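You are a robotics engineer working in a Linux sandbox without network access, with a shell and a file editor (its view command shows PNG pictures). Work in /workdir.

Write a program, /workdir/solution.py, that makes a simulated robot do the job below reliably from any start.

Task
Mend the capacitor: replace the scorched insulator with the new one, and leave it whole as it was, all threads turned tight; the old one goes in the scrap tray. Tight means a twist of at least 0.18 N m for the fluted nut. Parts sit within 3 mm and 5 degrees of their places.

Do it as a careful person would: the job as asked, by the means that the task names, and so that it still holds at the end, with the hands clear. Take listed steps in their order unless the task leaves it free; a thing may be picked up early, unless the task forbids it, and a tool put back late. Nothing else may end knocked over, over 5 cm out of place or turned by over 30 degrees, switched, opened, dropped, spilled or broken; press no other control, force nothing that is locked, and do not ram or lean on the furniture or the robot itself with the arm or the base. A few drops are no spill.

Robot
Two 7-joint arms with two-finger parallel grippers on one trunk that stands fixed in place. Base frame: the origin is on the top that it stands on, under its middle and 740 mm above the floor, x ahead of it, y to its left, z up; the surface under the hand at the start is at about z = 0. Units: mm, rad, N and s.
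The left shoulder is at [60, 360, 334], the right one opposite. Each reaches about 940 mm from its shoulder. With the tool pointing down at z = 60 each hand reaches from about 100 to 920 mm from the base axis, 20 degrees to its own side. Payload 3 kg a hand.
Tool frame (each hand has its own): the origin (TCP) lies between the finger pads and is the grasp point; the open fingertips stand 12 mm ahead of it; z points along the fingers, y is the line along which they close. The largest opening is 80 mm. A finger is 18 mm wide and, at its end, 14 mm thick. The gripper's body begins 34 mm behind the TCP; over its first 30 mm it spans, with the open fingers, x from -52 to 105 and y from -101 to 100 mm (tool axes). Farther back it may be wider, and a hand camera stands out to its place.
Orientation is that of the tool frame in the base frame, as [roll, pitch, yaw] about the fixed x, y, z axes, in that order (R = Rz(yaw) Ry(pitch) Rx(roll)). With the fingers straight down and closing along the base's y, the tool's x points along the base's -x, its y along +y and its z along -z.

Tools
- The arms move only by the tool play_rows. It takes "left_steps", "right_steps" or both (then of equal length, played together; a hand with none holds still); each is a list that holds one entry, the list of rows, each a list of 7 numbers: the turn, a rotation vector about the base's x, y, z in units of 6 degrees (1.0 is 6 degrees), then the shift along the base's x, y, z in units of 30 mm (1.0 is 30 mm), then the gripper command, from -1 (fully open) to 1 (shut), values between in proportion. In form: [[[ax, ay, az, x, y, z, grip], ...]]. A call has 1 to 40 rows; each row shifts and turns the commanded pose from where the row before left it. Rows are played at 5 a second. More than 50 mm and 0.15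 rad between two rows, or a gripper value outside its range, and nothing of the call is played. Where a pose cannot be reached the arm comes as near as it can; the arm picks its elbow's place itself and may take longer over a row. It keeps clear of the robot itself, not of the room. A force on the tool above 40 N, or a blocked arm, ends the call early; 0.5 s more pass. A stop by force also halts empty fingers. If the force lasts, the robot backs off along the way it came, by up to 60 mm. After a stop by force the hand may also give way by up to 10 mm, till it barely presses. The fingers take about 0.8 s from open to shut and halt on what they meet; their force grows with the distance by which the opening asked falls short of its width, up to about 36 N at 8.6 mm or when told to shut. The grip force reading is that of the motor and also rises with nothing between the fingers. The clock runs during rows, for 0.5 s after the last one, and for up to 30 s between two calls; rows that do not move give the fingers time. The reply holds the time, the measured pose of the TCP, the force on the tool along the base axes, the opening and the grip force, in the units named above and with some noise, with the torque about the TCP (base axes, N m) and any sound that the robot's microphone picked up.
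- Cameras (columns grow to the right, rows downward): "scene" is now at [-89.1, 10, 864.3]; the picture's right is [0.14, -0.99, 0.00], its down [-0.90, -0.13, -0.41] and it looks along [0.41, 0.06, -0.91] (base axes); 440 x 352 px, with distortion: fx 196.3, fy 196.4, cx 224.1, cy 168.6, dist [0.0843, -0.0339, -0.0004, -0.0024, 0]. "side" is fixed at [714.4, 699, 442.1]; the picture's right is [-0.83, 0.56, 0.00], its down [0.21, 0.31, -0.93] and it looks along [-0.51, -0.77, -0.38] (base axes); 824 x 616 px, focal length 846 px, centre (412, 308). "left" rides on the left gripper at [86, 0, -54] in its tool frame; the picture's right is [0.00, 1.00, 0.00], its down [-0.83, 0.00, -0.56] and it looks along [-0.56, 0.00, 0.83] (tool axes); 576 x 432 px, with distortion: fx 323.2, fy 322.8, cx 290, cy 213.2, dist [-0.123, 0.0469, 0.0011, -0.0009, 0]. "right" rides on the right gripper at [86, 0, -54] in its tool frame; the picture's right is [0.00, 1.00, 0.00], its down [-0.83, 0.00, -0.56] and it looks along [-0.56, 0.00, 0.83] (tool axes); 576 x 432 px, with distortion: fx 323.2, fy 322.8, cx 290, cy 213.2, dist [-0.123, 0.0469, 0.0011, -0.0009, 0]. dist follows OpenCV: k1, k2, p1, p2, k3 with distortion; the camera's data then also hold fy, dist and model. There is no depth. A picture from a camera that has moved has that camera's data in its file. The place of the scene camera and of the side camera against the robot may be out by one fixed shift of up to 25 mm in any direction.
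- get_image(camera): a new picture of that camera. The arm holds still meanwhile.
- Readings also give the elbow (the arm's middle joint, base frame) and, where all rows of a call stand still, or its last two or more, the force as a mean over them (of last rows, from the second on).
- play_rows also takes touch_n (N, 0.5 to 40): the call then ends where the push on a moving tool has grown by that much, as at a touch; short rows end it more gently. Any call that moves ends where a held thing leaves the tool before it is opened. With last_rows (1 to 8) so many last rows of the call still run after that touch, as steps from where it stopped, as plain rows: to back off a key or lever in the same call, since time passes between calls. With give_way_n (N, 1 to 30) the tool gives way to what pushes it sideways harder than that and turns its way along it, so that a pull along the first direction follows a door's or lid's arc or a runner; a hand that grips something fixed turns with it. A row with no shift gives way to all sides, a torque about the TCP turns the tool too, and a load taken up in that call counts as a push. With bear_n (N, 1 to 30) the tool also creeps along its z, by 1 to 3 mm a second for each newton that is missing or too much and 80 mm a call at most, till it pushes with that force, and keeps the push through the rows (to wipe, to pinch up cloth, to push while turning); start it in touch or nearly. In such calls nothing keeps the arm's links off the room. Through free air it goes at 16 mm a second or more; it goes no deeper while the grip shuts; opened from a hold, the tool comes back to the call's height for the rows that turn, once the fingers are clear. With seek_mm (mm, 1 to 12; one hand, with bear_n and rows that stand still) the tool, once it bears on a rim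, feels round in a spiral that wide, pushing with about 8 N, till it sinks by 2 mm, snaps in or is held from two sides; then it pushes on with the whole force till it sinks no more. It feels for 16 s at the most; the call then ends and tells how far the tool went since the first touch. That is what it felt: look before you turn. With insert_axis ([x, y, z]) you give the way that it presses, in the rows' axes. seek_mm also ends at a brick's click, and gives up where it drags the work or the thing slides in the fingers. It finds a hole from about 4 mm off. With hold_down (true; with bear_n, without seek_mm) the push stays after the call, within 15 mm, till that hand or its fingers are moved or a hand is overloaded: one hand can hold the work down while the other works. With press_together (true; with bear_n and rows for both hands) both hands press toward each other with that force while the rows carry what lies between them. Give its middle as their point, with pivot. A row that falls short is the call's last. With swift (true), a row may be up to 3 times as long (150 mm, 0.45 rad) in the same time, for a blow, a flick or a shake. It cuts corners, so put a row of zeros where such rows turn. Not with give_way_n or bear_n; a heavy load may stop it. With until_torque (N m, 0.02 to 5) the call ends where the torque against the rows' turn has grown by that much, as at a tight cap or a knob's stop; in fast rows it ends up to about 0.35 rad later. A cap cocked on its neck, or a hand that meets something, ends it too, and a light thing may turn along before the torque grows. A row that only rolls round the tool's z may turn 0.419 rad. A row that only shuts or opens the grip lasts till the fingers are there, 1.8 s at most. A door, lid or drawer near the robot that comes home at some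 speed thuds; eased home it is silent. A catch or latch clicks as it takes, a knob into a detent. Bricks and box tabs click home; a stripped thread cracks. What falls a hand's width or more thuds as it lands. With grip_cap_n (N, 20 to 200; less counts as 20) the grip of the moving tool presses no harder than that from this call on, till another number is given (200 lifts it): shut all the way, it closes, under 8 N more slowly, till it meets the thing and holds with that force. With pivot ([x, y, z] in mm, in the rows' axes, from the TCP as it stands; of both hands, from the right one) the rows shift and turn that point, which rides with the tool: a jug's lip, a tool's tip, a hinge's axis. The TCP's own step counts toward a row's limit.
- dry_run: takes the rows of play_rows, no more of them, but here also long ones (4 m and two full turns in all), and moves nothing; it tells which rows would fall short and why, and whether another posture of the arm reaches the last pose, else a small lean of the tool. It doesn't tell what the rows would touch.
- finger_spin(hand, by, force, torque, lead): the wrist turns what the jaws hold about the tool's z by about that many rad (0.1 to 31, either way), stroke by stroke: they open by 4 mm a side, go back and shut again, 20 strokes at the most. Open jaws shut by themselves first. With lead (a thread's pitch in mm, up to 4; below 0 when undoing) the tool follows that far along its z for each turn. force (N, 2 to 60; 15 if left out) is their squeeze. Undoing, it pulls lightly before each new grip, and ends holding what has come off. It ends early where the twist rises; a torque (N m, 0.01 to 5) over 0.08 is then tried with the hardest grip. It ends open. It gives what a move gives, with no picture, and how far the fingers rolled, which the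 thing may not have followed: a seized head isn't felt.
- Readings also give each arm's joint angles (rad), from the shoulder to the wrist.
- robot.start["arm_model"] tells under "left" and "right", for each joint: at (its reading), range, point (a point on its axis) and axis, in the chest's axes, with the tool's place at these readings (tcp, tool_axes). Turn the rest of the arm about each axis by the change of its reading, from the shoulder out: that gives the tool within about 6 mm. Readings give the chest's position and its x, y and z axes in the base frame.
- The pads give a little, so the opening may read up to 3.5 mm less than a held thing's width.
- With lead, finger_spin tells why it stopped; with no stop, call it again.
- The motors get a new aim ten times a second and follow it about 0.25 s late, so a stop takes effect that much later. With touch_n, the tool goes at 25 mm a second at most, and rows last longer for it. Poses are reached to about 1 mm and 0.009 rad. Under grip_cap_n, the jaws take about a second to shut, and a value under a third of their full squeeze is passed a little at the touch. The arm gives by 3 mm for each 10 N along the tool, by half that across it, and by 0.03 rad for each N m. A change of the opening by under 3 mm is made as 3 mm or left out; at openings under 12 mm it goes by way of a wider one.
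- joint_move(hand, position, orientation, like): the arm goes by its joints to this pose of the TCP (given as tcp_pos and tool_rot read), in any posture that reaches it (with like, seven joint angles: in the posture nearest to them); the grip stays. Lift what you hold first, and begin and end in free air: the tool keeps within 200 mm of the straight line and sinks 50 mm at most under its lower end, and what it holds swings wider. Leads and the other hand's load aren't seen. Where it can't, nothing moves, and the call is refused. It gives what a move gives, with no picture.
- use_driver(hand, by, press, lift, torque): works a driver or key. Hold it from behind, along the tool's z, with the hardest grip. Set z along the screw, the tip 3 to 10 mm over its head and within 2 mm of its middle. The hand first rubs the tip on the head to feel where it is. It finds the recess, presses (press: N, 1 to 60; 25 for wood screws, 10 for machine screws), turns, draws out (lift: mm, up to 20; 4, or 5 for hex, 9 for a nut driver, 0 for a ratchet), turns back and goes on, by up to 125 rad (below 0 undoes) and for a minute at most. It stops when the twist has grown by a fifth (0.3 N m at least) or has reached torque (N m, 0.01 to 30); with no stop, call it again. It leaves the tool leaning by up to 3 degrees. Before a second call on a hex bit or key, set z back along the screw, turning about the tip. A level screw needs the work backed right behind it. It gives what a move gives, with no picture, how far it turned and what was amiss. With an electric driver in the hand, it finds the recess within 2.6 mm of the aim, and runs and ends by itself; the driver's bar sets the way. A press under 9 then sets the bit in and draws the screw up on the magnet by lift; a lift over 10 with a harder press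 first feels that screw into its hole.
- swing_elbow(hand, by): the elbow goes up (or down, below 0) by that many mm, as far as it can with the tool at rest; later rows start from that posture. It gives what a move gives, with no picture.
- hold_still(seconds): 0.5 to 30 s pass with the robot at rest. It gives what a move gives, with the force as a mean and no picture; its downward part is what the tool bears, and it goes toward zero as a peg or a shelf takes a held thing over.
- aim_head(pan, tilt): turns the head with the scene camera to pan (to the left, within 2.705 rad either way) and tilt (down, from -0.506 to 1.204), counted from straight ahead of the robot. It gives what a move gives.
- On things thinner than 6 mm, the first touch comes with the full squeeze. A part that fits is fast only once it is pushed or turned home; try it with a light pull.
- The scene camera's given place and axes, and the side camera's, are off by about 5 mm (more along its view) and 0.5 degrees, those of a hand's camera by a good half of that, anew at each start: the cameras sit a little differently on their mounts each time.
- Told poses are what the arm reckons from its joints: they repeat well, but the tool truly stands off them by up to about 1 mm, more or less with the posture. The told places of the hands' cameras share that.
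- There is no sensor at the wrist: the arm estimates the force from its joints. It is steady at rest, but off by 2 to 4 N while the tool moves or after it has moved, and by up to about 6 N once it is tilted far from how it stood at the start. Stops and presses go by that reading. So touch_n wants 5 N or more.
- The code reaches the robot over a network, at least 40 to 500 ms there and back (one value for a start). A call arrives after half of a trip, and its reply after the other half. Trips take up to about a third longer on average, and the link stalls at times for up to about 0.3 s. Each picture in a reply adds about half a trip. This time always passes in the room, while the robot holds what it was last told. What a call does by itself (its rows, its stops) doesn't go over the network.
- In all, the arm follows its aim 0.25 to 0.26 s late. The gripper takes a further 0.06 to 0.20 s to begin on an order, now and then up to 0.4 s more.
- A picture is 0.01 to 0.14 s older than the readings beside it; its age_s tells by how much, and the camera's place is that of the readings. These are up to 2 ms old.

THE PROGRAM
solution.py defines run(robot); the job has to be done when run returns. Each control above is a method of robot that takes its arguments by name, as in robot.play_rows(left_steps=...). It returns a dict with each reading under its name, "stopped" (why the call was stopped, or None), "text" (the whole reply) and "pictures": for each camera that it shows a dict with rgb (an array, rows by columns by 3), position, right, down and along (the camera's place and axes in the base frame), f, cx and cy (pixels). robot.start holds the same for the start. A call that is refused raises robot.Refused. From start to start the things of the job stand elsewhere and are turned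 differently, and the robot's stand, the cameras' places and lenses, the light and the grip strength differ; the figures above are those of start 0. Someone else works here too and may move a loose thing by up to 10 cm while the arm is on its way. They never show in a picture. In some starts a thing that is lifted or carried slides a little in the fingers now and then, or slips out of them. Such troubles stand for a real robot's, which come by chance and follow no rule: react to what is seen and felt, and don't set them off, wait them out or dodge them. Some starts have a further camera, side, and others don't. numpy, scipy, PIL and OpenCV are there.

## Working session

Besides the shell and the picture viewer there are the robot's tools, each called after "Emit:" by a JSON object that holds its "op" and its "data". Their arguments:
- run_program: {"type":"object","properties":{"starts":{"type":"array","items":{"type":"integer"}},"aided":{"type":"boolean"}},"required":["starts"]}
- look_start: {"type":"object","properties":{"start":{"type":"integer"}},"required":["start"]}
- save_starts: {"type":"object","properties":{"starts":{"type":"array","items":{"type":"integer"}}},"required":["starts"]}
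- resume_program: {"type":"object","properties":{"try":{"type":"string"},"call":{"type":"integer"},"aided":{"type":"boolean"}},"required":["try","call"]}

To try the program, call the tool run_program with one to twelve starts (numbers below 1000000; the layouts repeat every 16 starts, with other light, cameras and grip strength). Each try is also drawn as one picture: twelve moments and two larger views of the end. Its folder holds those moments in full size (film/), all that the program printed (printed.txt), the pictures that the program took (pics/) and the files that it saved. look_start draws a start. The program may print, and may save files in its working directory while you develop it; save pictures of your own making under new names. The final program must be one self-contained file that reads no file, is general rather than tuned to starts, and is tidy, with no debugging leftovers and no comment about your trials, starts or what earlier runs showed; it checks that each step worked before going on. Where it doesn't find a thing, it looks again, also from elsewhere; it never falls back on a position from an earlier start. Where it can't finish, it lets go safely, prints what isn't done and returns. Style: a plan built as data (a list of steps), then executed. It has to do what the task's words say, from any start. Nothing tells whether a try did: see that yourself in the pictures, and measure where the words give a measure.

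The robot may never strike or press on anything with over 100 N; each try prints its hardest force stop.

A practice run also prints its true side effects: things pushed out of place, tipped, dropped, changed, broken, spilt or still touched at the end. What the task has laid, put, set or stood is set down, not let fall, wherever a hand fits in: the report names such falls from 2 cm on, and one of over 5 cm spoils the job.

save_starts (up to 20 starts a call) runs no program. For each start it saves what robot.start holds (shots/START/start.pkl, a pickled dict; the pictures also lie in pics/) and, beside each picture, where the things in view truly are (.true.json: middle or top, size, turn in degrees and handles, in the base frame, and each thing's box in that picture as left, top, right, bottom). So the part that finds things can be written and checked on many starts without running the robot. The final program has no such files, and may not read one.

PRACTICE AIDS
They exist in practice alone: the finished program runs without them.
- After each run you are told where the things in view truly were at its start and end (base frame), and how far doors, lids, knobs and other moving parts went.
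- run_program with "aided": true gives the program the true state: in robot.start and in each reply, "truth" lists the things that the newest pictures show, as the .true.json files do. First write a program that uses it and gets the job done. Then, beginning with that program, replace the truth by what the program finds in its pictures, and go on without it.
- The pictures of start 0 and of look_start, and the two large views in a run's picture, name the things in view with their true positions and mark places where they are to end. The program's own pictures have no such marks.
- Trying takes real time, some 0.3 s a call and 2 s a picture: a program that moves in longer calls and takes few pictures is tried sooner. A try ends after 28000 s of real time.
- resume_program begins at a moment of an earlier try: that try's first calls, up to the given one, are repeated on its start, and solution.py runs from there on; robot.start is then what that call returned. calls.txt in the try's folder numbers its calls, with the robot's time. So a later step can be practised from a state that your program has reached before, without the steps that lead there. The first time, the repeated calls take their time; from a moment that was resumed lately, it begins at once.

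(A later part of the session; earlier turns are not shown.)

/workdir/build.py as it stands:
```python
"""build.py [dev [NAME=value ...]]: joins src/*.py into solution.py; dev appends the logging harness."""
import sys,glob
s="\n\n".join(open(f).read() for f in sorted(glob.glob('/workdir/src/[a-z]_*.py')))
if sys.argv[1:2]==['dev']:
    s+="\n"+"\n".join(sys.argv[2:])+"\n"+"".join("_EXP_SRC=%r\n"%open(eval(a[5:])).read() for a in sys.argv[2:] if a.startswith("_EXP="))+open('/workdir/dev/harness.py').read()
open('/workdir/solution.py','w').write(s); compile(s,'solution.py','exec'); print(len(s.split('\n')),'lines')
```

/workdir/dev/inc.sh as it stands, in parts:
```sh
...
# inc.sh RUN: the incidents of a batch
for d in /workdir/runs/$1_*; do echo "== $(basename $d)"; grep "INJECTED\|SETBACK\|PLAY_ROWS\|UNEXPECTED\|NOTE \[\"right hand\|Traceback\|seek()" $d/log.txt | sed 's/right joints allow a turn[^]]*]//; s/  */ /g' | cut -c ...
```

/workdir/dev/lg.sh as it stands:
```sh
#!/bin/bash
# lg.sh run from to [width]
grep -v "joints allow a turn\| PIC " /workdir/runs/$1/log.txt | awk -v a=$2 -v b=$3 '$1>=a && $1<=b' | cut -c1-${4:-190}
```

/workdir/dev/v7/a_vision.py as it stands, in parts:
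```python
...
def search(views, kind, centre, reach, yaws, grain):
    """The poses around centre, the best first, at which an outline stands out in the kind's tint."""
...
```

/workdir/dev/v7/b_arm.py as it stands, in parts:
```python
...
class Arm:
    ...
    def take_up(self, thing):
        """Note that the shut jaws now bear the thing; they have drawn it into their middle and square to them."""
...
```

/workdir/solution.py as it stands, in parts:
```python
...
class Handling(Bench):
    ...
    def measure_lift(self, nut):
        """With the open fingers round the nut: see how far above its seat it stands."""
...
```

```bash
cd /workdir; grep -a "FINGER_SPIN\|measure_lift\|SETBACK\|=====\|stroke\|INJ" runs/032_start55/log.txt | sed -n '/screw tight first/,/put on second/p' | sed "s/'hand': 'right', //; s/'force': 30, //; s/, 'lead': 1.25//; s/\"right joints allow[^]]*\]\", //" | cut -c1-260 | tail -75
```

```text
 561  759.0 ===== screw tight first nut real 1075 cpu 77
 576  772.8 stroke_range(first nut) -> (-0.10,4.30) 
 577  772.8  measure_lift(first nut) -> None 0.88[181.6 172.7 77.7 -1.366] 0.69[191.8 123.7 0.8 -1.366] lift 7.95 TRUE d=[-0.4 -2.3] dz=2 dyaw=0 tilt=0
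 582  781.3  stroke(first nut,4.30,-0.10,press=1.00) -> None z 90.7 w 24.1 e [1.7 1.5 0.9 -0.004 -0.005 0.007] F [2.9, 9.3, -0.9]
 588  791.5  stroke(first nut,4.30,-0.10,press=1.00) -> None z 89.9 w 24.1 e [1.5 1.8 0.9 0.000 -0.000 0.004] F [4.9, 7.3, 1.7]
 590  792.9  measure_lift(first nut) -> None 0.89[192.5 125.9 0.3 -1.367] 0.84[182.4 174.8 74.9 -1.367] lift 5.62 TRUE d=[ 0.4 -0.2] dz=-0 dyaw=0 tilt=0
 595  802.2  stroke(first nut,4.30,-0.10,press=1.00) -> None z 87.3 w 24.7 e [0.1 -0.3 0.2 -0.007 -0.000 0.006] F [0.4, 1.2, 2.1]
 600  811.9  stroke(first nut,4.30,-0.10,press=0.00) -> None z 86.0 w 24.1 e [-0.1 -0.0 -1.2 -0.004 0.002 0.002] F [0.9, 1.9, -1.0]
 602  812.9  measure_lift(first nut) -> None 0.87[192.6 126.1 0.2 -1.366] 0.80[182.4 175.0 73.0 -1.366] lift 3.86 TRUE d=[0.4 0. ] dz=0 dyaw=0 tilt=0
 606  821.5  stroke(first nut,4.30,-0.10,press=0.00) -> None z 84.8 w 24.7 e [-0.3 -0.3 -1.4 -0.004 -0.000 -0.001] F [0.0, 2.4, -0.1]
 611  830.7  stroke(first nut,4.30,-0.10,press=0.00) -> None z 84.5 w 24.5 e [-0.2 -0.3 -0.8 -0.005 -0.000 0.007] F [1.6, 4.0, 0.5]
 613  831.7  measure_lift(first nut) -> None 0.88[192.7 126.0 0.2 -1.367] 0.85[182.6 174.9 71.3 -1.367] lift 2.11 TRUE d=[-0.4 -0.1] dz=0 dyaw=0 tilt=0
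 617  840.1  stroke(first nut,4.30,0.00,press=0.00) -> None z 84.2 w 24.1 e [-0.6 -0.2 -0.3 -0.005 -0.002 -0.002] F [-0.5, -0.1, 3.3]
 621  848.2  stroke(first nut,4.30,0.00,press=0.00) -> None z 82.7 w 24.7 e [-0.0 -0.2 -0.9 -0.005 -0.000 0.006] F [0.6, 1.8, -0.9]
 623  849.4  measure_lift(first nut) -> None 0.88[192.7 125.9 0.4 -1.366] 0.86[182.6 174.9 69.7 -1.366] lift 0.34 TRUE d=[-0.4 -0.1] dz=1 dyaw=0 tilt=0
 626  861.3 FINGER_SPIN {'by': 2.0, 'torque': 0.3} ['fingers rolled: 2.007', 'strokes: 2'] [182.2, 174.7, 82.1] 39.1 [1.061, 0.442, 0.269, 2.217, -0.236, 0.51, -0.78]
 627  861.3 measure_lift(first nut) -> None 0.93[191.9 125.8 0.3 -1.371] 0.79[182.0 174.8 69.3 -1.371] lift 0.00 TRUE d=[-1.  -0.2] dz=0 dyaw=0 tilt=0
 630  873.7 FINGER_SPIN {'by': 2.0, 'torque': 0.3} ['fingers rolled: 2.007', 'strokes: 2'] [182.4, 174.7, 83.1] 38.9 [0.862, 0.475, 0.456, 2.208, -0.4, 0.536, -0.674]
 631  873.7 measure_lift(first nut) -> None 0.94[191.9 125.8 0.5 -1.371] 0.75[181.9 174.9 69.3 -1.371] lift 0.00 TRUE d=[-1.1 -0.1] dz=0 dyaw=0 tilt=0
 634  889.6 FINGER_SPIN {'by': 2.0, 'torque': 0.3} ['fingers rolled: 0.017', 'strokes: 2', 'stopped: the twist at the wrist rose to the torque asked for'] [181.8, 174.5, 83.2] 39.2 [0.534, 0.602, 0.778, 2.18, -0.733, 0.639, -2.236]
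 635  889.6 measure_lift(first nut) -> None 0.87[192.6 125.9 0.5 -1.369] 0.84[182.5 174.9 69.7 -1.369] lift 0.19 TRUE d=[-0.5 -0.1] dz=1 dyaw=0 tilt=0
 639  894.0 stroke(first nut,4.30,3.90) -> None z 84.0 w 24.1 e [-0.3 -0.2 0.4 0.016 0.002 0.001] F [0.3, 2.2, 0.0]
 642  905.2 FINGER_SPIN {'by': 2.0, 'torque': 0.3} ['fingers rolled: 2.007', 'strokes: 2'] [183.0, 174.2, 83.0] 38.5 [0.77, 0.499, 0.543, 2.204, -0.482, 0.553, -0.625]
 643  905.2 measure_lift(first nut) -> None 0.95[192.1 125.8 0.3 -1.371] 0.76[182.2 174.8 69.2 -1.371] lift 0.00 TRUE d=[-0.8 -0.1] dz=0 dyaw=0 tilt=0
 646  921.2 FINGER_SPIN {'by': 2.0, 'torque': 0.3} ['fingers rolled: 0.314', 'strokes: 2', 'stopped: the twist at the wrist rose to the torque asked for'] [182.5, 174.9, 83.3] 39.2 [0.49, 0.632, 0.826, 2.173, -0.784, 0.661, -2.077]
 647  921.2 measure_lift(first nut) -> None 0.84[192.7 125.7 0.7 -1.372] 0.76[183.0 174.9 69.8 -1.370] lift 0.30 TRUE d=[ 0.1 -0.2] dz=1 dyaw=0 tilt=0
 651  925.6 stroke(first nut,4.30,3.90) -> None z 83.3 w 24.1 e [-0.1 0.5 -0.4 0.009 0.002 -0.004] F [-0.4, 3.5, -0.8]
 654  937.4 FINGER_SPIN {'by': 2.0, 'torque': 0.25} ['fingers rolled: 2.007', 'strokes: 2'] [182.8, 174.4, 83.0] 38.5 [0.764, 0.503, 0.552, 2.201, -0.499, 0.56, -0.6]
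 655  937.4 measure_lift(first nut) -> None 0.94[192.1 125.8 0.2 -1.372] 0.78[182.2 174.8 69.1 -1.372] lift 0.00 TRUE d=[-0.7 -0.2] dz=0 dyaw=0 tilt=0
 658  949.0 FINGER_SPIN {'by': 2.0, 'torque': 0.25} ['fingers rolled: 2.007', 'strokes: 2'] [182.7, 174.5, 83.0] 38.5 [0.75, 0.506, 0.564, 2.199, -0.506, 0.562, -0.606]
 659  949.0 measure_lift(first nut) -> None 0.93[192.2 125.8 0.4 -1.371] 0.75[182.3 174.8 69.2 -1.371] lift 0.00 TRUE d=[-0.7 -0.2] dz=0 dyaw=0 tilt=0
 662  965.1 FINGER_SPIN {'by': 2.0, 'torque': 0.25} ['fingers rolled: 0.367', 'strokes: 2', 'stopped: the twist at the wrist rose to the torque asked for'] [182.7, 175.0, 83.6] 39.2 [0.478, 0.642, 0.84, 2.166, -0.791, 0.677, -2.032]
 663  965.1 measure_lift(first nut) -> None 0.89[182.2 174.5 69.5 -1.371] 0.85[192.2 125.5 0.6 -1.372] lift 0.00 TRUE d=[-0.8 -0.5] dz=1 dyaw=0 tilt=0
 667  969.4 stroke(first nut,4.30,3.90) -> None z 83.4 w 24.1 e [0.3 0.3 -0.1 0.012 -0.003 0.001] F [3.0, 3.7, -0.1]
 670  995.8 FINGER_SPIN {'by': 2.0, 'torque': 0.25} ['fingers rolled: 1.396', 'strokes: 4', 'stopped: the twist at the wrist rose to the torque asked for'] [183.1, 174.4, 83.1] 38.3 [0.642, 0.548, 0.668, 2.189, -0.609, 0.595, -1.082]
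 671  995.8 measure_lift(first nut) -> None 0.83[191.8 125.5 0.4 -1.375] 0.78[182.1 174.6 69.2 -1.375] lift 0.00 TRUE d=[-0.9 -0.4] dz=0 dyaw=0 tilt=0
 675 1000.9 stroke(first nut,4.30,3.90) -> None z 83.6 w 24.1 e [0.5 0.6 0.2 0.005 0.002 0.002] F [5.9, 1.6, -0.9]
 678 1012.1 FINGER_SPIN {'by': 2.0, 'torque': 0.21} ['fingers rolled: 2.007', 'strokes: 2'] [183.1, 174.1, 83.1] 38.3 [0.733, 0.511, 0.578, 2.199, -0.518, 0.564, -0.597]
 679 1012.1 measure_lift(first nut) -> None 0.92[192.1 125.8 0.5 -1.373] 0.65[182.2 174.8 69.3 -1.373] lift 0.00 TRUE d=[-0.8 -0.2] dz=0 dyaw=0 tilt=0
 682 1027.3 FINGER_SPIN {'by': 2.0, 'torque': 0.21} ['fingers rolled: 0.035', 'strokes: 2', 'stopped: the twist at the wrist rose to the torque asked for'] [182.4, 175.0, 83.4] 38.9 [0.421, 0.684, 0.899, 2.161, -0.864, 0.71, -2.344]
 683 1027.3 measure_lift(first nut) -> None 0.88[192.1 126.2 0.5 -1.372] 0.82[182.2 175.2 69.6 -1.372] lift 0.05 TRUE d=[-0.8  0.2] dz=1 dyaw=0 tilt=0
 687 1031.8 stroke(first nut,4.30,3.90) -> None z 83.2 w 24.1 e [0.4 -0.1 -0.3 0.007 -0.002 -0.001] F [1.9, 3.1, -1.5]
 690 1042.6 FINGER_SPIN {'by': 2.0, 'torque': 0.21} ['fingers rolled: 2.007', 'strokes: 2'] [182.8, 173.9, 83.4] 38.3 [0.735, 0.511, 0.581, 2.197, -0.525, 0.572, -0.588]
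 691 1042.6 measure_lift(first nut) -> None 0.94[192.1 125.7 0.5 -1.371] 0.74[182.2 174.7 69.4 -1.371] lift 0.00 TRUE d=[-0.8 -0.3] dz=0 dyaw=0 tilt=0
 709 1060.2 stroke_range(first nut) -> (-0.11,4.29) 
 710 1060.2  measure_lift(first nut) -> None 0.95[192.1 125.9 0.2 -1.373] 0.76[182.3 174.9 69.0 -1.373] lift 0.00 TRUE d=[-0.7 -0.1] dz=0 dyaw=0 tilt=0
 713 1076.8 FINGER_SPIN {'by': 2.0, 'torque': 0.3} ['fingers rolled: 0.367', 'strokes: 2', 'stopped: the twist at the wrist rose to the torque asked for'] [182.8, 174.9, 82.3] 38.5 [0.97, 0.457, 0.353, 2.211, -0.314, 0.52, -2.292]
 714 1076.8 measure_lift(first nut) -> None 0.87[192.2 125.4 0.2 -1.373] 0.81[182.3 174.4 69.1 -1.373] lift 0.00 TRUE d=[-0.7 -0.6] dz=0 dyaw=0 tilt=0
 718 1081.2 stroke(first nut,4.29,3.89) -> None z 83.1 w 24.1 e [-0.1 -0.1 -0.2 0.006 -0.000 0.001] F [0.6, 1.7, 0.8]
 721 1101.8 FINGER_SPIN {'by': 2.0, 'torque': 0.3} ['fingers rolled: 2.007', 'strokes: 3'] [182.0, 175.1, 82.8] 38.5 [0.941, 0.461, 0.382, 2.208, -0.337, 0.527, -0.623]
 722 1101.8 measure_lift(first nut) -> None 0.90[192.2 125.3 0.5 -1.373] 0.75[182.3 174.3 69.3 -1.373] lift 0.00 TRUE d=[-0.7 -0.7] dz=1 dyaw=0 tilt=0
 725 1114.2 FINGER_SPIN {'by': 2.0, 'torque': 0.3} ['fingers rolled: 2.007', 'strokes: 2'] [182.8, 174.4, 83.2] 38.3 [0.798, 0.492, 0.517, 2.203, -0.459, 0.55, -0.625]
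 726 1114.2 measure_lift(first nut) -> None 0.92[192.1 125.7 0.6 -1.372] 0.66[182.3 174.7 69.3 -1.372] lift 0.00 TRUE d=[-0.7 -0.3] dz=1 dyaw=0 tilt=0
 729 1131.0 FINGER_SPIN {'by': 2.0, 'torque': 0.3} ['fingers rolled: 0.367', 'strokes: 2', 'stopped: the twist at the wrist rose to the torque asked for'] [181.6, 174.2, 83.4] 38.3 [0.52, 0.611, 0.794, 2.176, -0.744, 0.648, -1.99]
 730 1131.0 measure_lift(first nut) -> None 0.85[182.1 174.6 69.2 -1.371] 0.82[192.1 125.6 0.4 -1.371] lift 0.00 TRUE d=[-0.9 -0.4] dz=0 dyaw=0 tilt=0
 734 1135.6 stroke(first nut,4.29,3.89) -> None z 83.2 w 24.1 e [0.4 0.4 -0.2 0.003 -0.000 -0.001] F [1.4, 1.5, 0.8]
 737 1146.5 FINGER_SPIN {'by': 2.0, 'torque': 0.3} ['fingers rolled: 2.007', 'strokes: 2'] [182.5, 174.8, 82.9] 38.3 [0.752, 0.506, 0.56, 2.199, -0.501, 0.559, -0.599]
 738 1146.5 measure_lift(first nut) -> None 0.93[192.2 125.7 0.4 -1.373] 0.68[182.3 174.8 69.2 -1.373] lift 0.00 TRUE d=[-0.7 -0.2] dz=0 dyaw=0 tilt=0
 741 1162.7 FINGER_SPIN {'by': 2.0, 'torque': 0.25} ['fingers rolled: 0.384', 'strokes: 2', 'stopped: the twist at the wrist rose to the torque asked for'] [182.4, 174.8, 83.0] 38.3 [0.49, 0.632, 0.824, 2.171, -0.784, 0.663, -1.972]
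 742 1162.7 measure_lift(first nut) -> None 0.84[192.1 125.7 0.2 -1.374] 0.80[182.3 174.7 69.1 -1.373] lift 0.00 TRUE d=[-0.7 -0.3] dz=0 dyaw=0 tilt=0
 746 1167.1 stroke(first nut,4.29,3.89) -> None z 83.3 w 24.1 e [0.2 0.2 0.1 0.008 -0.003 0.001] F [1.9, 1.5, -0.2]
 749 1187.8 FINGER_SPIN {'by': 2.0, 'torque': 0.25} ['fingers rolled: 2.007', 'strokes: 3'] [182.5, 175.0, 82.9] 38.5 [0.768, 0.501, 0.546, 2.201, -0.487, 0.552, -0.49]
 750 1187.8 measure_lift(first nut) -> None 0.90[192.3 125.7 0.5 -1.373] 0.71[182.5 174.7 69.3 -1.373] lift 0.00 TRUE d=[-0.5 -0.3] dz=0 dyaw=0 tilt=0
 753 1200.2 FINGER_SPIN {'by': 2.0, 'torque': 0.25} ['fingers rolled: 2.007', 'strokes: 2'] [183.9, 175.0, 83.1] 38.3 [0.744, 0.511, 0.569, 2.196, -0.515, 0.567, -0.588]
 754 1200.2 measure_lift(first nut) -> None 0.94[192.5 125.6 0.7 -1.373] 0.72[182.6 174.7 69.5 -1.373] lift 0.00 TRUE d=[-0.4 -0.3] dz=1 dyaw=0 tilt=0
 757 1216.4 FINGER_SPIN {'by': 2.0, 'torque': 0.25} ['fingers rolled: 0.384', 'strokes: 2', 'stopped: the twist at the wrist rose to the torque asked for'] [181.9, 174.3, 84.3] 38.3 [0.482, 0.634, 0.834, 2.173, -0.782, 0.668, -1.937]
 758 1216.4 measure_lift(first nut) -> None 0.86[182.4 174.7 69.3 -1.373] 0.81[192.3 125.7 0.4 -1.373] lift 0.00 TRUE d=[-0.6 -0.3] dz=0 dyaw=0 tilt=0
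 762 1220.8 stroke(first nut,4.29,3.89) -> None z 83.3 w 24.1 e [0.2 -0.0 -0.1 -0.002 -0.002 -0.003] F [2.4, 1.4, 1.4]
 765 1234.9 FINGER_SPIN {'by': 2.0, 'torque': 0.21} ['fingers rolled: 0.0', 'strokes: 2', 'stopped: the twist at the wrist rose to the torque asked for'] [182.3, 174.4, 83.2] 38.3 [0.417, 0.688, 0.904, 2.161, -0.867, 0.714, -2.382]
 766 1234.9 measure_lift(first nut) -> None 0.88[192.3 126.2 0.5 -1.372] 0.83[182.5 175.2 69.7 -1.372] lift 0.19 TRUE d=[-0.5  0.2] dz=1 dyaw=0 tilt=0
 766 1234.9 ===== put on second nut real 1921 cpu 86
```

```bash
cd /workdir; python3 - <<'EOF'
import glob,re
for f in sorted(glob.glob('runs/0[23][0-9]_*/log.txt')):
    if f[5:8] not in ('027','028','029','030','032'): continue
    L=open(f,errors='ignore').read().split('\n'); s=''; ff=[]
    for l in L:
        if 'take_up(' in l and ' f ' in l: ff.append(float(l.rsplit(' f ',1)[1]))
        if '===== screw tight' in l: s+=' |'
        if 'FINGER_SPIN' in l:
            t=re.search(r"'torque': ([\d.]+)",l).group(1); r=re.search(r'rolled: ([-\d.]+)',l).group(1)
            s+=' %s%s'%({'0.3':'','0.25':'b','0.21':'c'}.get(t,t+':'),'%.1f'%abs(float(r)) if 'rose to the torque' in l else '-')
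    if s: print(f[6:8],f[14:-8],'F%.0f'%(max(ff) if ff else 0),s)
EOF
```

```text
27 1 F44  | - 0.9 - 0.0 0.0 | - 0.5 - - - b- b0.4 b0.4
27 10 F37  | - - 0.0 - 0.4 b0.4 | - 1.4 0.0
27 11 F36  | - 0.4 0.0 | - 1.6 0.0
27 12 F43  | - 1.4 0.0 | - - 0.0 0.0
27 13 F38  | 0.0 0.0 | - - 0.0 0.3
27 14 F39  | - - 0.0 0.2 | 0.4 1.0 0.2
27 15 F42  | - 0.4 0.4 | - - 0.0 0.4
27 4 F41  | - 0.5 0.0 | 0.0 - 0.0 0.0
27 5 F37  | - 0.6 - 0.3 0.4 | - 0.5 1.6 0.0
27 9 F44  | - 0.8 - 0.4 - b- b0.4 b0.4 | - - 0.0 0.5 0.3
28 16 F44  | - - 0.0 0.4 | 1.4 - 1.0 0.0
28 19 F43  | - 1.4 0.0 | - 0.9 0.0
28 20 F46  | - 0.4 0.3 | - 1.1 0.0
28 21 F40  | - 0.8 - 0.4 0.0 | - - 0.4 0.0
28 22 F44  | - 0.8 - 0.5 0.0 | - 1.1 0.0
28 23 F42  | - - - - 1.8 b- b- b0.4 b0.4 | - - - 0.4 - b- b0.4 b0.4
28 24 F38  | - 0.4 0.3 | - 0.9 0.2
28 26 F44  | 0.3 1.4 0.3 | - 1.4 - 0.0 - b1.0 b0.0
28 27 F43  | - 0.0 0.4 | - 1.1 0.0
28 28 F32  | - 0.7 0.5 0.0 | - 1.4 0.0
28 31 F34  | - 0.8 0.0 | - 0.7 0.0
29 33 F43  |
32 49 F42  | - 0.8 0.4 | - 0.9 0.3
32 52 F40  | - 0.3 0.4 | - - 0.0 0.2
32 53 F33  | - 0.5 0.4
32 55 F42  | - - 0.0 - 0.3 b- b- b0.4 b1.4 c- c0.0 c- 0.4 - - 0.4 - b0.4 b- b- b0.4 c0.0 | - 1.1 - - - b1.0 b0.0
32 56 F36  | - 1.1 - 0.0 0.0
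32 57 F38  | - 1.4 0.0 | - 0.6 - 0.3 0.4
32 61 F33  | - 1.4 0.0 | - 1.4 0.4
```

```bash
cd /workdir; cat > dev/t27.py <<'EOF'
"""The twist that the wrist reads at the end of each firm stroke, against that after the jaws have opened."""
import pickle,glob,re,sys
def load(f):
    out=[]
    with open(f,'rb') as h:
        try:
            while True:
                c=pickle.load(h)
                if isinstance(c,tuple) and isinstance(c[2],dict): c[2].pop('pictures',None)
                out.append(c)
        except EOFError: pass
    return out
for f in sorted(glob.glob('/workdir/runs/%s_*/calls.pkl'%(sys.argv[1] if sys.argv[1:] else '0[23][278]'))):
    L=open(f.replace('calls.pkl','log.txt'),errors='ignore').read().split('\n'); C=None; s=''
    for l in L:
        if '===== screw tight' in l: s+=' |'
        m=re.search(r'^ *(\d+) .* stroke\(\w+ nut,([-\d.]+),([-\d.]+)\) ->',l)
        if m and abs(float(m[2])-float(m[3])-0.4)<0.02:
            C=C or load(f); n=int(m[1]); s+=' %.2f'%(C[n][2]['right_torque'][2]-C[n+1][2]['right_torque'][2])
    if C: print(f.split('/')[-2],s,flush=True)
EOF
python3 dev/t27.py
```

```text
027_start1  | 0.13 0.08 | 0.28 0.20
027_start10  | 0.44 0.22 | 0.05
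027_start11  | 0.39 | 0.30
027_start12  | 0.33 | 0.30
027_start13  | 0.10 | 0.57
027_start14  | 0.32 | 0.16 0.34
027_start15  | 0.42 | 0.43
027_start4  | 0.41 | 0.26 0.27
027_start5  | 0.35 0.28 | 0.39 0.32
027_start9  | 0.26 0.30 0.18 | 0.36 0.41
028_start16  | 0.33 | 0.09 0.15
028_start19  | 0.43 | 0.33
028_start20  | 0.56 | 0.00
028_start21  | 0.24 -0.07 | 0.25
028_start22  | 0.04 0.18 | 0.20
028_start23  | 0.58 0.37 | 0.27 0.31
028_start24  | 0.44 | 0.45
028_start26  | 0.49 0.53 | 0.28 0.10 0.10
028_start27  | 0.21 | 0.35
028_start28  | -0.03 0.25 | 0.21
028_start31  | 0.20 | 0.06
032_start49  | 0.23 | 0.63
032_start52  | 0.28 | 0.30
032_start53  | 0.41
032_start55  | 0.48 0.35 0.28 0.22 0.19 0.21 0.29 0.25 0.07 | 0.15 0.07
032_start56  | -0.13 0.15
032_start57  | 0.34 | 0.44 0.28
032_start61  | 0.19 | 0.02
```

```bash
cd /workdir; for s in 53 56 51 48 57; do echo "== $s"; grep -a "SETBACK\|INJECTED\|UNEXPECTED\|push(\|fallen_pose" runs/032_start$s/log.txt | sed 's/  */ /g; s/(view,view,view)//' | awk '!seen[$3 $4 $5 $6 $7 $8]++' | cut -c1-170 | head -22; done
```

```text
== 53
 212 311.9 INJECTED DROP second nut at [191.2, 72.9, 120.9] w 0.0
 214 317.3 SETBACK the second nut slipped out of the fingers
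 229 338.5 fallen_pose(second nut,) -> [191.5 72.4 76.4 -1.545] 0.87[191.5 72.4 76.4 -1.545] 0.62[63.9 131.8 10.4 4.223]
 334 474.9 INJECTED DROP scorched insulator at [456.1, -114.7, 66.0] w 0.0
 336 481.3 SETBACK the scorched insulator slipped out of the fingers
 349 498.0 fallen_pose(scorched insulator,) -> [456.5 -114.6 4.7 -1.635] 0.97[456.5 -114.6 4.7 -1.635 0.001 -0.011] 0.61[454.9 -139.3 4.7 -1.634 0.003 -0.015]
 378 529.6 INJECTED DROP new insulator at [190.3, 123.5, 110.8] w 0.0
 380 536.3 SETBACK the new insulator slipped out of the fingers
 393 552.8 fallen_pose(new insulator,) -> [190.1 123.1 48.3 -1.539] 0.86[190.1 123.1 48.3 -1.539 0.002 -0.025] 0.46[169.8 123.5 26.1 -1.542 0.011 1.650]
 414 581.6 INJECTED DROP new insulator at [190.4, 122.9, 110.1] w 0.0
 429 603.4 fallen_pose(new insulator,) -> [190.6 123.2 48.3 -1.543] 0.96[190.6 123.2 48.3 -1.543 0.003 0.004] 0.52[195.0 126.3 34.5 -1.530 0.037 0.031]
 460 651.8 fallen_pose(new insulator,) -> [190.3 123.1 48.1 -1.549] 0.91[190.3 123.1 48.1 -1.549 0.002 0.006] 0.44[171.1 124.0 26.3 -1.550 0.006 1.680]
 584 801.8 INJECTED DROP first nut at [176.4, 23.6, 132.5] w 0.0
 586 807.5 SETBACK the first nut slipped out of the fingers
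 592 813.5 UNEXPECTED fluted nut [-303.0, 454.0, -727.0] yaw -174.0 tilt 90 was [ 54. 138. 32.]
 592 813.5 UNEXPECTED fluted nut [168.0, -69.0, 7.0] yaw -17.0 tilt 0 was [-303. 454. -727.]
 597 820.3 UNEXPECTED fluted nut [1028.0, 598.0, -727.0] yaw -22.0 tilt 90 was [168. -69. 7.]
 601 824.7 fallen_pose(first nut,) -> [168.3 -68.9 0.7 0.314] 0.95[168.3 -68.9 0.7 0.314] 0.57[335.1 190.3 71.0 0.314]
 764 1062.0 SETBACK the hand has no way to grip the second nut
== 56
 136 266.4 SETBACK the first nut slipped out of the fingers
 150 290.5 fallen_pose(first nut,) -> [263.2 132.9 76.6 -1.180] 0.83[263.2 132.9 76.6 -1.180] 0.57[218.0 119.7 0.7 4.130]
 618 1160.1 INJECTED DROP second nut at [297.0, -80.6, 66.4] w 0.0
 620 1169.7 SETBACK the second nut slipped out of the fingers
 634 1194.2 fallen_pose(second nut,) -> [284.4 -48.0 -0.3 2.201] 0.85[284.4 -48.0 -0.3 2.201] 0.62[308.1 27.8 55.5 2.201]
 648 1221.3 UNEXPECTED fluted nut [284.0, -48.0, 32.0] yaw 111.0 tilt 180 was [298. -80. 32.]
 652 1226.1 INJECTED DROP second nut at [330.9, 2.0, 101.9] w 0.0
 667 1254.5 fallen_pose(second nut,) -> [350.8 -62.5 -1.0 1.559] 0.87[350.8 -62.5 -1.0 1.559] 0.73[256.1 19.4 -1.5 1.559]
 681 1282.6 UNEXPECTED fluted nut [351.0, -62.0, 31.0] yaw 149.0 tilt 180 was [284. -48. 32.]
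 685 1287.2 INJECTED DROP second nut at [260.6, -35.5, 115.7] w 0.0
 702 1320.4 fallen_pose(second nut,) -> [255.1 -35.9 -1.1 2.367] 0.90[255.1 -35.9 -1.1 2.367] 0.57[216.5 117.7 -3.3 2.367]
 718 1348.2 UNEXPECTED fluted nut [255.0, -36.0, 32.0] yaw 149.0 tilt 180 was [263. 132. 76.]
 721 1348.2 INJECTED DROP second nut at [254.2, -36.6, 58.0] w 0.0
 728 1362.6 UNEXPECTED fluted nut [255.0, -36.0, 7.0] yaw 149.0 tilt 180 was [255. -36. 32.]
 737 1377.5 fallen_pose(second nut,) -> [254.9 -36.0 -0.7 0.566] 0.90[254.9 -36.0 -0.7 0.566] 0.49[261.1 -39.5 14.1 0.566]
 763 1424.6 SETBACK the jaws did not shut on the second nut
== 51
 157 224.1 INJECTED DROP first nut at [245.0, 31.9, 120.8] w 0.0
 159 231.3 SETBACK the first nut slipped out of the fingers
 164 235.1 UNEXPECTED fluted nut [254.0, -39.0, 13.0] yaw -172.0 tilt 90 was [204. 197. 109.]
 173 249.0 fallen_pose(first nut,) -> [254.0 -40.8 4.1 2.249] 0.59[254.0 -40.8 4.1 2.249] 0.53[254.5 -36.4 9.7 2.249]
 233 312.6 SETBACK the first nut was not where the pictures had shown it
 301 390.1 UNEXPECTED fluted nut [257.0, -36.0, 38.0] yaw -130.0 tilt 90 was [254. -39. 13.]
 304 392.5 INJECTED DROP first nut at [252.0, -20.8, 62.2] w 0.0
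 311 401.3 UNEXPECTED fluted nut [254.0, -23.0, 13.0] yaw -143.0 tilt 90 was [257. -36. 38.]
 321 418.0 fallen_pose(first nut,) -> None 0.55[254.4 -24.9 3.5 2.221] 0.41[255.3 -25.5 9.0 2.221]
 351 457.3 fallen_pose(first nut,) -> [254.0 -24.2 2.8 -1.571] 0.57[254.0 -24.2 2.8 -1.571] 0.52[223.4 80.1 70.1 -1.571]
 395 512.3 UNEXPECTED fluted nut [254.0, -23.0, 38.0] yaw -143.0 tilt 90 was [217. 97. 76.]
 400 518.3 UNEXPECTED fluted nut [584.0, -91.0, 53.0] yaw -123.0 tilt 90 was [254. -23. 38.]
 414 538.0 UNEXPECTED fluted nut [587.0, -87.0, 13.0] yaw -123.0 tilt 90 was [584. -91. 53.]
 564 757.7 INJECTED DROP scorched insulator at [472.9, -144.0, 150.5] w 0.0
 566 766.0 SETBACK the scorched insulator slipped out of the fingers
 571 769.6 UNEXPECTED scorched insulator [460.0, -138.0, 3.0] yaw -83.0 tilt 0 was [211. 145. 105.]
 579 782.8 fallen_pose(scorched insulator,) -> [458.9 -137.8 0.1 -1.444] 0.98[458.9 -137.8 0.1 -1.444 -0.000 0.004] 0.68[459.5 -138.1 4.1 -1.447 0.013 0.161]
 583 790.4 SETBACK the hand has no way to grip the scorched insulator
== 48
 216 309.9 INJECTED DROP second nut at [343.7, 193.1, 121.9] w 0.0
 218 314.9 SETBACK the second nut slipped out of the fingers
 231 330.8 fallen_pose(second nut,) -> [377.5 212.4 -1.6 3.751] 0.82[377.5 212.4 -1.6 3.751] 0.59[265.7 26.0 9.9 3.751]
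 246 351.2 UNEXPECTED fluted nut [378.0, 212.0, 33.0] yaw -143.0 tilt 180 was [325. 114. 109.]
 251 355.1 UNEXPECTED fluted nut [355.0, 267.0, 52.0] yaw -156.0 tilt 180 was [378. 212. 33.]
 305 423.3 INJECTED DROP terminal plate at [284.9, 149.6, 127.0] w 0.0
 307 427.4 SETBACK the terminal plate slipped out of the fingers
 320 444.1 fallen_pose(terminal plate,) -> None 0.45[318.3 97.6 25.4 5.217 -0.150 0.023] 0.45[323.0 84.2 27.3 5.214 0.006 -0.318]
 349 482.6 fallen_pose(terminal plate,) -> None 0.52[287.5 145.7 29.3 5.404 -0.059 0.050] 0.49[288.3 145.5 33.1 5.498 -0.128 0.038]
 349 482.6 SETBACK the terminal plate has fallen and is not to be seen
 361 497.5 fallen_pose(terminal plate,) -> None 0.45[335.1 88.1 24.3 5.087 -0.051 0.037] 0.43[333.9 88.8 25.9 5.109 -0.040 0.017]
 378 519.7 SETBACK not found: terminal plate
 390 533.5 fallen_pose(terminal plate,) -> None 0.49[293.6 147.3 28.5 5.434 -0.012 0.035] 0.47[292.0 147.0 30.8 5.122 0.026 -0.035]
 420 576.7 fallen_pose(terminal plate,) -> None 0.70[289.7 163.8 20.6 5.221 0.167 0.408] 0.57[289.4 166.3 27.7 5.236 0.152 0.398]
 432 599.2 fallen_pose(terminal plate,) -> None 0.49[291.3 148.4 31.0 5.095 0.067 -0.049] 0.47[290.7 148.2 35.2 5.067 0.168 0.322]
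 460 631.6 fallen_pose(terminal plate,) -> None 0.55[274.6 166.1 24.2 5.218 0.028 -0.272] 0.52[274.1 167.1 20.2 5.197 -0.067 -0.336]
 489 668.4 fallen_pose(terminal plate,) -> [274.5 168.8 18.5 5.230 0.113 -0.171] 0.70[278.3 166.6 19.6 5.251 0.223 0.086] 0.64[274.5 168.8 18.5 5.230 0.113 -0.171]
 493 675.1 SETBACK the hand has no way to grip the terminal plate
== 57
 265 438.4 INJECTED DROP clamp bridge at [278.1, 254.4, 81.2] w 0.0
 267 446.1 SETBACK the clamp bridge slipped out of the fingers
 272 450.9 UNEXPECTED clamp bridge [277.0, 253.0, 14.0] yaw -9.0 tilt 90 was [147. 107. 107.]
 280 464.4 fallen_pose(clamp bridge,) -> [277.7 257.7 14.5 -0.167 0.003 1.564] 0.85[277.7 257.7 14.5 -0.167 0.003 1.564] 0.60[277.7 251.1 14.9 -0.166 0.007 1.780]
 288 482.8 push([5.0 29.6 0.0 0.000]) -> None at [278.7 261.9 31.0 1.402 -0.005 -0.004] F [-0.9, 1.6, -0.1]
 295 490.7 UNEXPECTED clamp bridge [281.0, 280.0, 14.0] yaw -10.0 tilt 90 was [277. 253. 14.]
 303 505.1 fallen_pose(clamp bridge,) -> [282.3 284.7 14.3 -0.173 -0.000 1.562] 0.85[282.3 284.7 14.3 -0.173 -0.000 1.562] 0.56[280.1 273.3 15.6 -0.173 0.003 0.212]
 315 528.3 push([5.2 29.6 0.0 0.000]) -> None at [283.9 289.5 41.0 -0.175 -0.007 -0.002] F [-1.0, 0.8, 0.2]
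 330 548.4 fallen_pose(clamp bridge,) -> [282.2 285.5 14.2 -0.174 -0.001 1.570] 0.85[282.2 285.5 14.2 -0.174 -0.001 1.570] 0.56[281.9 272.3 14.6 -0.174 -0.004 1.322]
 338 567.8 push([5.2 29.5 0.0 0.000]) -> None at [282.4 289.1 30.2 4.540 -0.004 -0.001] F [-0.8, 1.6, -0.3]
 346 577.2 UNEXPECTED clamp bridge [286.0, 306.0, 14.0] yaw -10.0 tilt 90 was [281. 280. 14.]
 354 590.4 fallen_pose(clamp bridge,) -> [286.3 311.1 14.1 -0.176 0.000 1.566] 0.86[286.3 311.1 14.1 -0.176 0.000 1.566] 0.54[285.2 304.6 2.5 -0.178 0.001 -0.371]
 362 610.0 push([-5.2 -29.5 0.0 0.000]) -> None at [284.3 306.7 31.3 2.964 -0.007 -0.004] F [-0.7, 0.6, -0.5]
 379 634.4 fallen_pose(clamp bridge,) -> [283.2 289.5 14.0 -0.181 -0.000 1.567] 0.89[283.2 289.5 14.0 -0.181 -0.000 1.567] 0.52[268.8 292.1 14.0 -0.181 -0.001 1.567]
 383 640.4 SETBACK the hand has no way to grip the clamp bridge
 391 656.7 push([5.4 29.5 0.0 0.000]) -> None at [283.7 294.3 30.3 1.393 -0.003 -0.002] F [-1.0, 2.0, 0.1]
 407 677.1 fallen_pose(clamp bridge,) -> [288.1 316.4 13.8 -0.181 0.002 1.565] 0.92[288.1 316.4 13.8 -0.181 0.002 1.565] 0.54[287.1 310.4 2.8 -0.183 -0.001 -0.279]
 415 696.3 push([-5.4 -29.5 0.0 0.000]) -> None at [287.2 312.4 30.2 4.531 0.002 0.000] F [-1.5, 1.1, -1.2]
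 423 706.2 UNEXPECTED clamp bridge [285.0, 295.0, 14.0] yaw -10.0 tilt 90 was [286. 306. 14.]
 432 722.8 fallen_pose(clamp bridge,) -> [285.6 299.5 14.6 -0.185 -0.002 1.568] 0.81[285.6 299.5 14.6 -0.185 -0.002 1.568] 0.57[288.3 301.5 16.6 -0.186 -0.004 1.766]
 440 741.9 push([-5.5 -29.5 0.0 0.000]) -> None at [285.2 294.7 30.9 2.955 -0.002 0.004] F [-0.7, 1.1, -1.0]
 457 767.9 fallen_pose(clamp bridge,) -> [281.1 277.8 14.8 -0.188 -0.000 1.565] 0.87[281.1 277.8 14.8 -0.188 -0.000 1.565] 0.60[228.7 342.9 13.3 -1.639 -0.035 1.633]
```

```bash
cd /workdir; grep -a -c "measure_lift.*tilt=1[0-9][0-9]" runs/*/log.txt | grep -v ":0"; echo; echo "natural slips:"; for d in runs/*/; do [ -f $d/log.txt ] || continue; if ! grep -aq "_DROP=0" $d/solution.py; then grep -a -H "slipped out" $d/log.txt | sed 's/runs\///; s/\/log.txt//' | cut -c1-110; fi; done; grep -H "slipped" runs/030_*/printed.txt; ls -d runs/*/ | wc -l
```

```text
natural slips:
018_start3/: 561  742.8   SETBACK the clamp bridge slipped out of the fingers
019_start11/: 314  564.4  SETBACK the new insulator slipped out of the fingers
019_start3/: 115  204.2   SETBACK the first nut slipped out of the fingers
019_start3/: 146  248.4   SETBACK the first nut slipped out of the fingers
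024_start0/: 350  613.5   SETBACK the terminal plate slipped out of the fingers
024_start3/: 227  354.8   SETBACK the second nut slipped out of the fingers
024_start4/: 347  496.6   SETBACK the terminal plate slipped out of the fingers
024_start5/: 258  374.2   SETBACK the terminal plate slipped out of the fingers
024_start5/: 380  519.8   SETBACK the terminal plate slipped out of the fingers
027_start11/: 421  643.1   SETBACK the clamp bridge slipped out of the fingers
027_start5/: 211  310.2   SETBACK the second nut slipped out of the fingers
027_start5/: 325  442.0   SETBACK the terminal plate slipped out of the fingers
028_start18/: 358  479.7  SETBACK the new insulator slipped out of the fingers
028_start18/: 413  545.0  SETBACK the new insulator slipped out of the fingers
028_start19/: 549  802.5   SETBACK the second nut slipped out of the fingers
028_start20/: 229  429.3  SETBACK the clamp bridge slipped out of the fingers
028_start20/: 293  536.6   SETBACK the terminal plate slipped out of the fingers
028_start20/: 462  801.2   SETBACK the clamp bridge slipped out of the fingers
runs/030_start100/printed.txt:take off terminal plate: the terminal plate slipped out of the fingers
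runs/030_start104/printed.txt:put on new insulator: the new insulator slipped out of the fingers
runs/030_start104/printed.txt:put on new insulator: the new insulator slipped out of the fingers
runs/030_start107/printed.txt:take off clamp bridge: the clamp bridge slipped out of the fingers
runs/030_start109/printed.txt:put on terminal plate: the terminal plate slipped out of the fingers
122
```

```bash
cd /workdir; bash dev/lg.sh 032_start56 736 790 230 | grep -v "choose\|dry:" | head -60
```

```text
 736 1377.5   travel([274.1 6.4 220.0 4.306]) -> None at [274.2 6.2 219.6 4.310 -0.003 -0.004] q [1.14, -0.19, -0.1, 2.61, -0.03, 0.73, -3.25]
 737 1377.5   LOST TRUTH second nut [([263.0, 132.0, 76.0], -82.0, 0), ([255.0, -36.0, 7.0], 149.0, 180)]
 737 1377.5   recognise(capacitor,(view,view,view)) -> True 0.83[282.9 86.3 0.0 -1.179] TRUE d=[0.9 0.2] dz=0 dyaw=-1 tilt=0
 737 1377.5   fallen_pose(second nut,(view,view,view)) -> [254.9 -36.0 -0.7 0.566] 0.90[254.9 -36.0 -0.7 0.566] 0.49[261.1 -39.5 14.1 0.566]
 737 1377.5   note_if_mounted(second nut) -> None mounted False fell True TRUE d=[-0.1 -0. ] dz=-1 dyaw=0 tilt=180
 737 1377.5 fetch(second nut)
 737 1377.5  nudge(second nut)
 737 1377.5  approach(second nut)
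 741 1390.1   travel([254.9 -36.0 109.0 0.866]) -> None at [254.1 -36.0 109.7 0.866 -0.002 -0.002] q [0.83, -0.0, 0.2, 2.8, -0.0, 0.34, 0.17]
 742 1390.1   recognise(second nut,(view)) -> True 0.67[249.4 -41.8 14.0 0.566] 0.55[254.7 -35.8 -0.7 0.566] TRUE d=[-5.6 -5.8] dz=14 dyaw=0 tilt=180
 744 1395.8   feel(68.00) -> False at [248.8 -41.8 68.5 0.868 -0.002 -0.002] F [0.6, 1.3, 0.9]
 745 1395.8   recognise(second nut,(view)) -> False 0.47[247.7 -45.2 14.0 0.566] 0.44[254.8 -37.3 14.0 0.566] TRUE d=[-5.6 -5.8] dz=14 dyaw=0 tilt=180
 745 1395.8   hunt(second nut)
 748 1401.3    travel([215.2 -78.2 260.0 0.816]) -> None at [214.4 -78.6 260.9 0.816 -0.000 -0.006] q [0.94, -0.64, 0.14, 2.86, 0.1, 0.92, 0.18]
 749 1401.3    recognise(second nut,(view),reach=200) -> True 0.80[250.9 -41.5 14.0 0.566] TRUE d=[-4.1 -5.5] dz=14 dyaw=0 tilt=180
 753 1407.5   travel([250.9 -41.5 123.0 0.816]) -> None at [249.8 -42.0 123.6 0.815 -0.001 0.001] q [0.86, -0.07, 0.18, 2.82, 0.03, 0.39, 0.2]
 754 1407.5   recognise(second nut,(view)) -> True 0.67[248.9 -41.6 14.0 0.566] TRUE d=[-6.1 -5.6] dz=14 dyaw=0 tilt=180
 756 1413.4   feel(67.99) -> False at [248.3 -41.9 68.4 0.817 -0.001 -0.002] F [0.2, 1.8, -1.0]
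 757 1413.4   recognise(second nut,(view)) -> True 0.57[247.3 -44.8 14.0 0.566] 0.43[246.7 -32.4 14.0 0.566] TRUE d=[-7.7 -8.8] dz=14 dyaw=0 tilt=180
 758 1415.7   settle([247.3 -44.8 68.0 0.816]) -> None e [-0.4 -0.2 0.5 -0.001 -0.001 0.001] trim [0.0 0.0 0.0 0.000]
 759 1418.1   feel(34.00) -> False at [246.9 -45.1 34.3 0.817 -0.001 0.001] F [-0.1, 1.0, 0.9]
 760 1420.1   feel(28.00,pace=2) -> False at [246.9 -45.2 28.0 0.815 -0.001 -0.002] F [0.2, 0.5, -0.1]
 763 1424.6  SETBACK the jaws did not shut on the second nut
 763 1424.6 recover()
 764 1425.8  feel(32.00,force=12) -> False at [246.6 -45.5 32.7 0.817 -0.001 -0.002] F [-1.0, 0.9, -1.2]
 765 1427.6 fetch(second nut)
 765 1427.6  nudge(second nut)
 765 1427.6  approach(second nut)
 769 1432.4   travel([247.3 -44.8 123.0 0.816]) -> None at [246.4 -45.4 123.5 0.815 -0.001 0.001] q [0.83, -0.08, 0.22, 2.84, 0.04, 0.38, 0.19]
 770 1432.4   recognise(second nut,(view)) -> True 0.71[248.8 -42.0 14.0 0.566] 0.55[254.1 -36.3 0.0 0.566] TRUE d=[-6.2 -6. ] dz=14 dyaw=0 tilt=180
 772 1438.6   feel(68.00) -> False at [248.4 -42.3 67.9 0.815 -0.001 -0.002] F [1.7, 1.1, -0.3]
 773 1438.6   recognise(second nut,(view)) -> False 0.54[249.8 -41.6 -0.0 0.566] 0.48[247.4 -45.1 14.0 0.566] TRUE d=[-6.2 -6. ] dz=14 dyaw=0 tilt=180
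 773 1438.6   hunt(second nut)
 776 1444.2    travel([225.1 -86.0 260.0 1.076]) -> None at [224.1 -86.6 259.9 1.072 -0.003 -0.002] q [0.9, -0.65, 0.14, 2.87, 0.11, 0.91, -0.12]
 777 1444.2    recognise(second nut,(view),reach=200) -> True 0.77[251.8 -42.3 14.0 0.566] TRUE d=[-3.2 -6.3] dz=14 dyaw=0 tilt=180
 781 1450.3   travel([251.8 -42.3 123.0 1.066]) -> None at [251.2 -42.4 122.9 1.063 0.004 -0.002] q [0.83, -0.06, 0.21, 2.82, 0.03, 0.39, -0.05]
 782 1450.3   recognise(second nut,(view)) -> True 0.69[250.7 -43.1 14.0 0.566] TRUE d=[-4.3 -7.1] dz=14 dyaw=0 tilt=180
 784 1456.3   feel(67.99) -> False at [250.7 -42.9 68.4 1.063 0.004 -0.002] F [1.2, 1.4, 1.3]
 785 1456.3   recognise(second nut,(view)) -> False 0.55[247.5 -46.5 14.0 0.566] 0.54[250.6 -41.7 -0.0 0.566] TRUE d=[-4.3 -7.1] dz=14 dyaw=0 tilt=180
 785 1456.3   hunt(second nut)
 788 1461.7    travel([238.5 -91.6 260.0 1.326]) -> None at [237.3 -92.1 260.6 1.320 0.002 -0.002] q [0.88, -0.64, 0.12, 2.86, 0.09, 0.92, -0.4]
 789 1461.7    recognise(second nut,(view),reach=200) -> True 0.82[253.3 -42.6 14.0 0.566] TRUE d=[-1.7 -6.6] dz=14 dyaw=0 tilt=180
```

```bash
cd /workdir; bash dev/lg.sh 032_start56 646 651 160; sed -n '646,654p' runs/032_start56/calls.txt; python3 build.py dev "_REPLAY=('/workdir/runs/032_start56',648)"
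```

```text
 646 1218.8  lift_off(second nut)
 646 1218.8   take_up(second nut) -> None hold [-0.1 0.0 -12.8 -0.000 -0.002 0.000] w 24.2 f 34.9
 647 1221.3   feel(43.00,pace=4,force=12) -> False at [283.5 -51.3 42.2 1.554 0.004 -0.004] F [0.0, 1.4, -1.1]
 648 1221.3  UNEXPECTED fluted nut [284.0, -48.0, 32.0] yaw 111.0 tilt 180 was [298. -80.  32.]
 648 1221.3  check_hold(view) -> True 0.61[-3.1 0.3 -12.3 -0.000 -0.004 0.000] 0.49[-0.1 0.5 -15.9 -0.000] hold [-3.1 0.3 -12.3 -0.000 -0.004 0.000] TRUE d=[-0.
 648 1221.3 lower_onto_studs(second nut)
 648 1221.3  aim_at(capacitor,<bound method Handling.seat_places of <<run_path>.Job object at 0x7fb1eaf6b770>>)
 649 1221.3   choose(arr(321, 6),arr(321,),bring the second nut to the capacitor) -> [302.5 42.9 82.2 1.570 0.004 0.000] cheapest 0
 650 1221.3   choose(arr(4000, 6),arr(4000,),look from) -> [388.1 60.9 150.0 1.570] cheapest 8
646 1215.3 s play_rows
647 1217.2 s play_rows
648 1218.8 s play_rows
649 1221.3 s play_rows
650 1221.8 s get_image
651 1222.8 s dry_run
652 1223.5 s dry_run
653 1224.0 s dry_run
654 1226.1 s play_rows
2124 lines
```

Emit:
{"op": "resume_program", "data": {"try": "032_start56", "call": 650, "aided": true}}

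```text
start 56: the program ran to its end; ended at 2872 s after 717 calls; force stops 0; side effects: none; picture: runs/033_start56/film.png
truly, at the start (base frame, mm): capacitor chassis middle [283.0, 87.0, 46.0], turned -67.0 degrees; stand-off middle [264.0, 133.0, 28.0], turned -67.0 degrees; stand-off middle [302.0, 41.0, 28.0], turned -67.0 degrees; new insulator middle [110.0, -142.0, 25.0], turned -111.0 degrees; terminal plate middle [283.0, 87.0, 72.0], turned -67.0 degrees; clamp bridge middle [283.0, 87.0, 64.0], turned -67.0 degrees; fluted nut middle [264.0, 133.0, 76.0], turned -67.0 degrees; fluted nut middle [302.0, 41.0, 76.0], turned -67.0 degrees; scorched insulator middle [283.0, 87.0, 50.0], turned -67.0 degrees; scrap top [397.0, -231.0, 4.0], turned -109.0 degrees; leaflet middle [532.0, 149.0, 133.0], turned -91.0 degrees; scrap tray middle [397.0, -231.0, 18.0], turned -109.0 degrees; spares carton middle [650.0, 550.0, 85.0], turned -93.0 degrees; plate rest middle [240.0, 300.0, 11.0], turned -90.0 degrees
truly, at the end (base frame, mm): capacitor chassis middle [282.0, 86.0, 46.0], turned -68.0 degrees; stand-off middle [262.0, 132.0, 28.0], turned -68.0 degrees; stand-off middle [300.0, 40.0, 28.0], turned -68.0 degrees; new insulator middle [281.0, 87.0, 50.0], turned -68.0 degrees; terminal plate middle [282.0, 86.0, 72.0], turned -68.0 degrees; clamp bridge middle [281.0, 86.0, 64.0], turned -68.0 degrees; fluted nut middle [262.0, 133.0, 76.0], turned -82.0 degrees; fluted nut middle [300.0, 40.0, 76.0], turned -64.0 degrees; scorched insulator middle [398.0, -229.0, 7.0], turned -109.0 degrees; scrap top [398.0, -232.0, 4.0], turned -109.0 degrees; leaflet middle [532.0, 149.0, 133.0], turned -91.0 degrees; insulator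 rest middle [110.0, -142.0, 11.0], turned -111.0 degrees; plate rest middle [240.0, 300.0, 11.0], turned -90.0 degrees; scrap tray middle [398.0, -232.0, 18.0], turned -109.0 degrees
take off first nut: the first nut slipped out of the fingers
put on second nut: the second nut slipped out of the fingers
put on second nut: the second nut did not find the studs
put on second nut: the second nut did not find the studs
put on second nut: the second nut stuck 8 mm above its seat
put on second nut: the second nut did not find the studs
put on second nut: the second nut stuck 7 mm above its seat
put on second nut: the second nut stuck 6 mm above its seat
screw tight second nut: the second nut did not come tight
screw tight second nut: the second nut did not come tight
screw tight second nut: the second nut did not come tight
screw tight second nut: the second nut did not run down its thread
screw tight second nut: the right arm fell short of its goal
screw tight second nut: the second nut did not come tight
screw tight second nut: the second nut did not come tight
screw tight second nut: the jaws did not shut on the second nut
Not done: screw tight second nut; put back capacitor; inspect capacitor; withdraw
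calls 1365 clock 2871 real 1988
```

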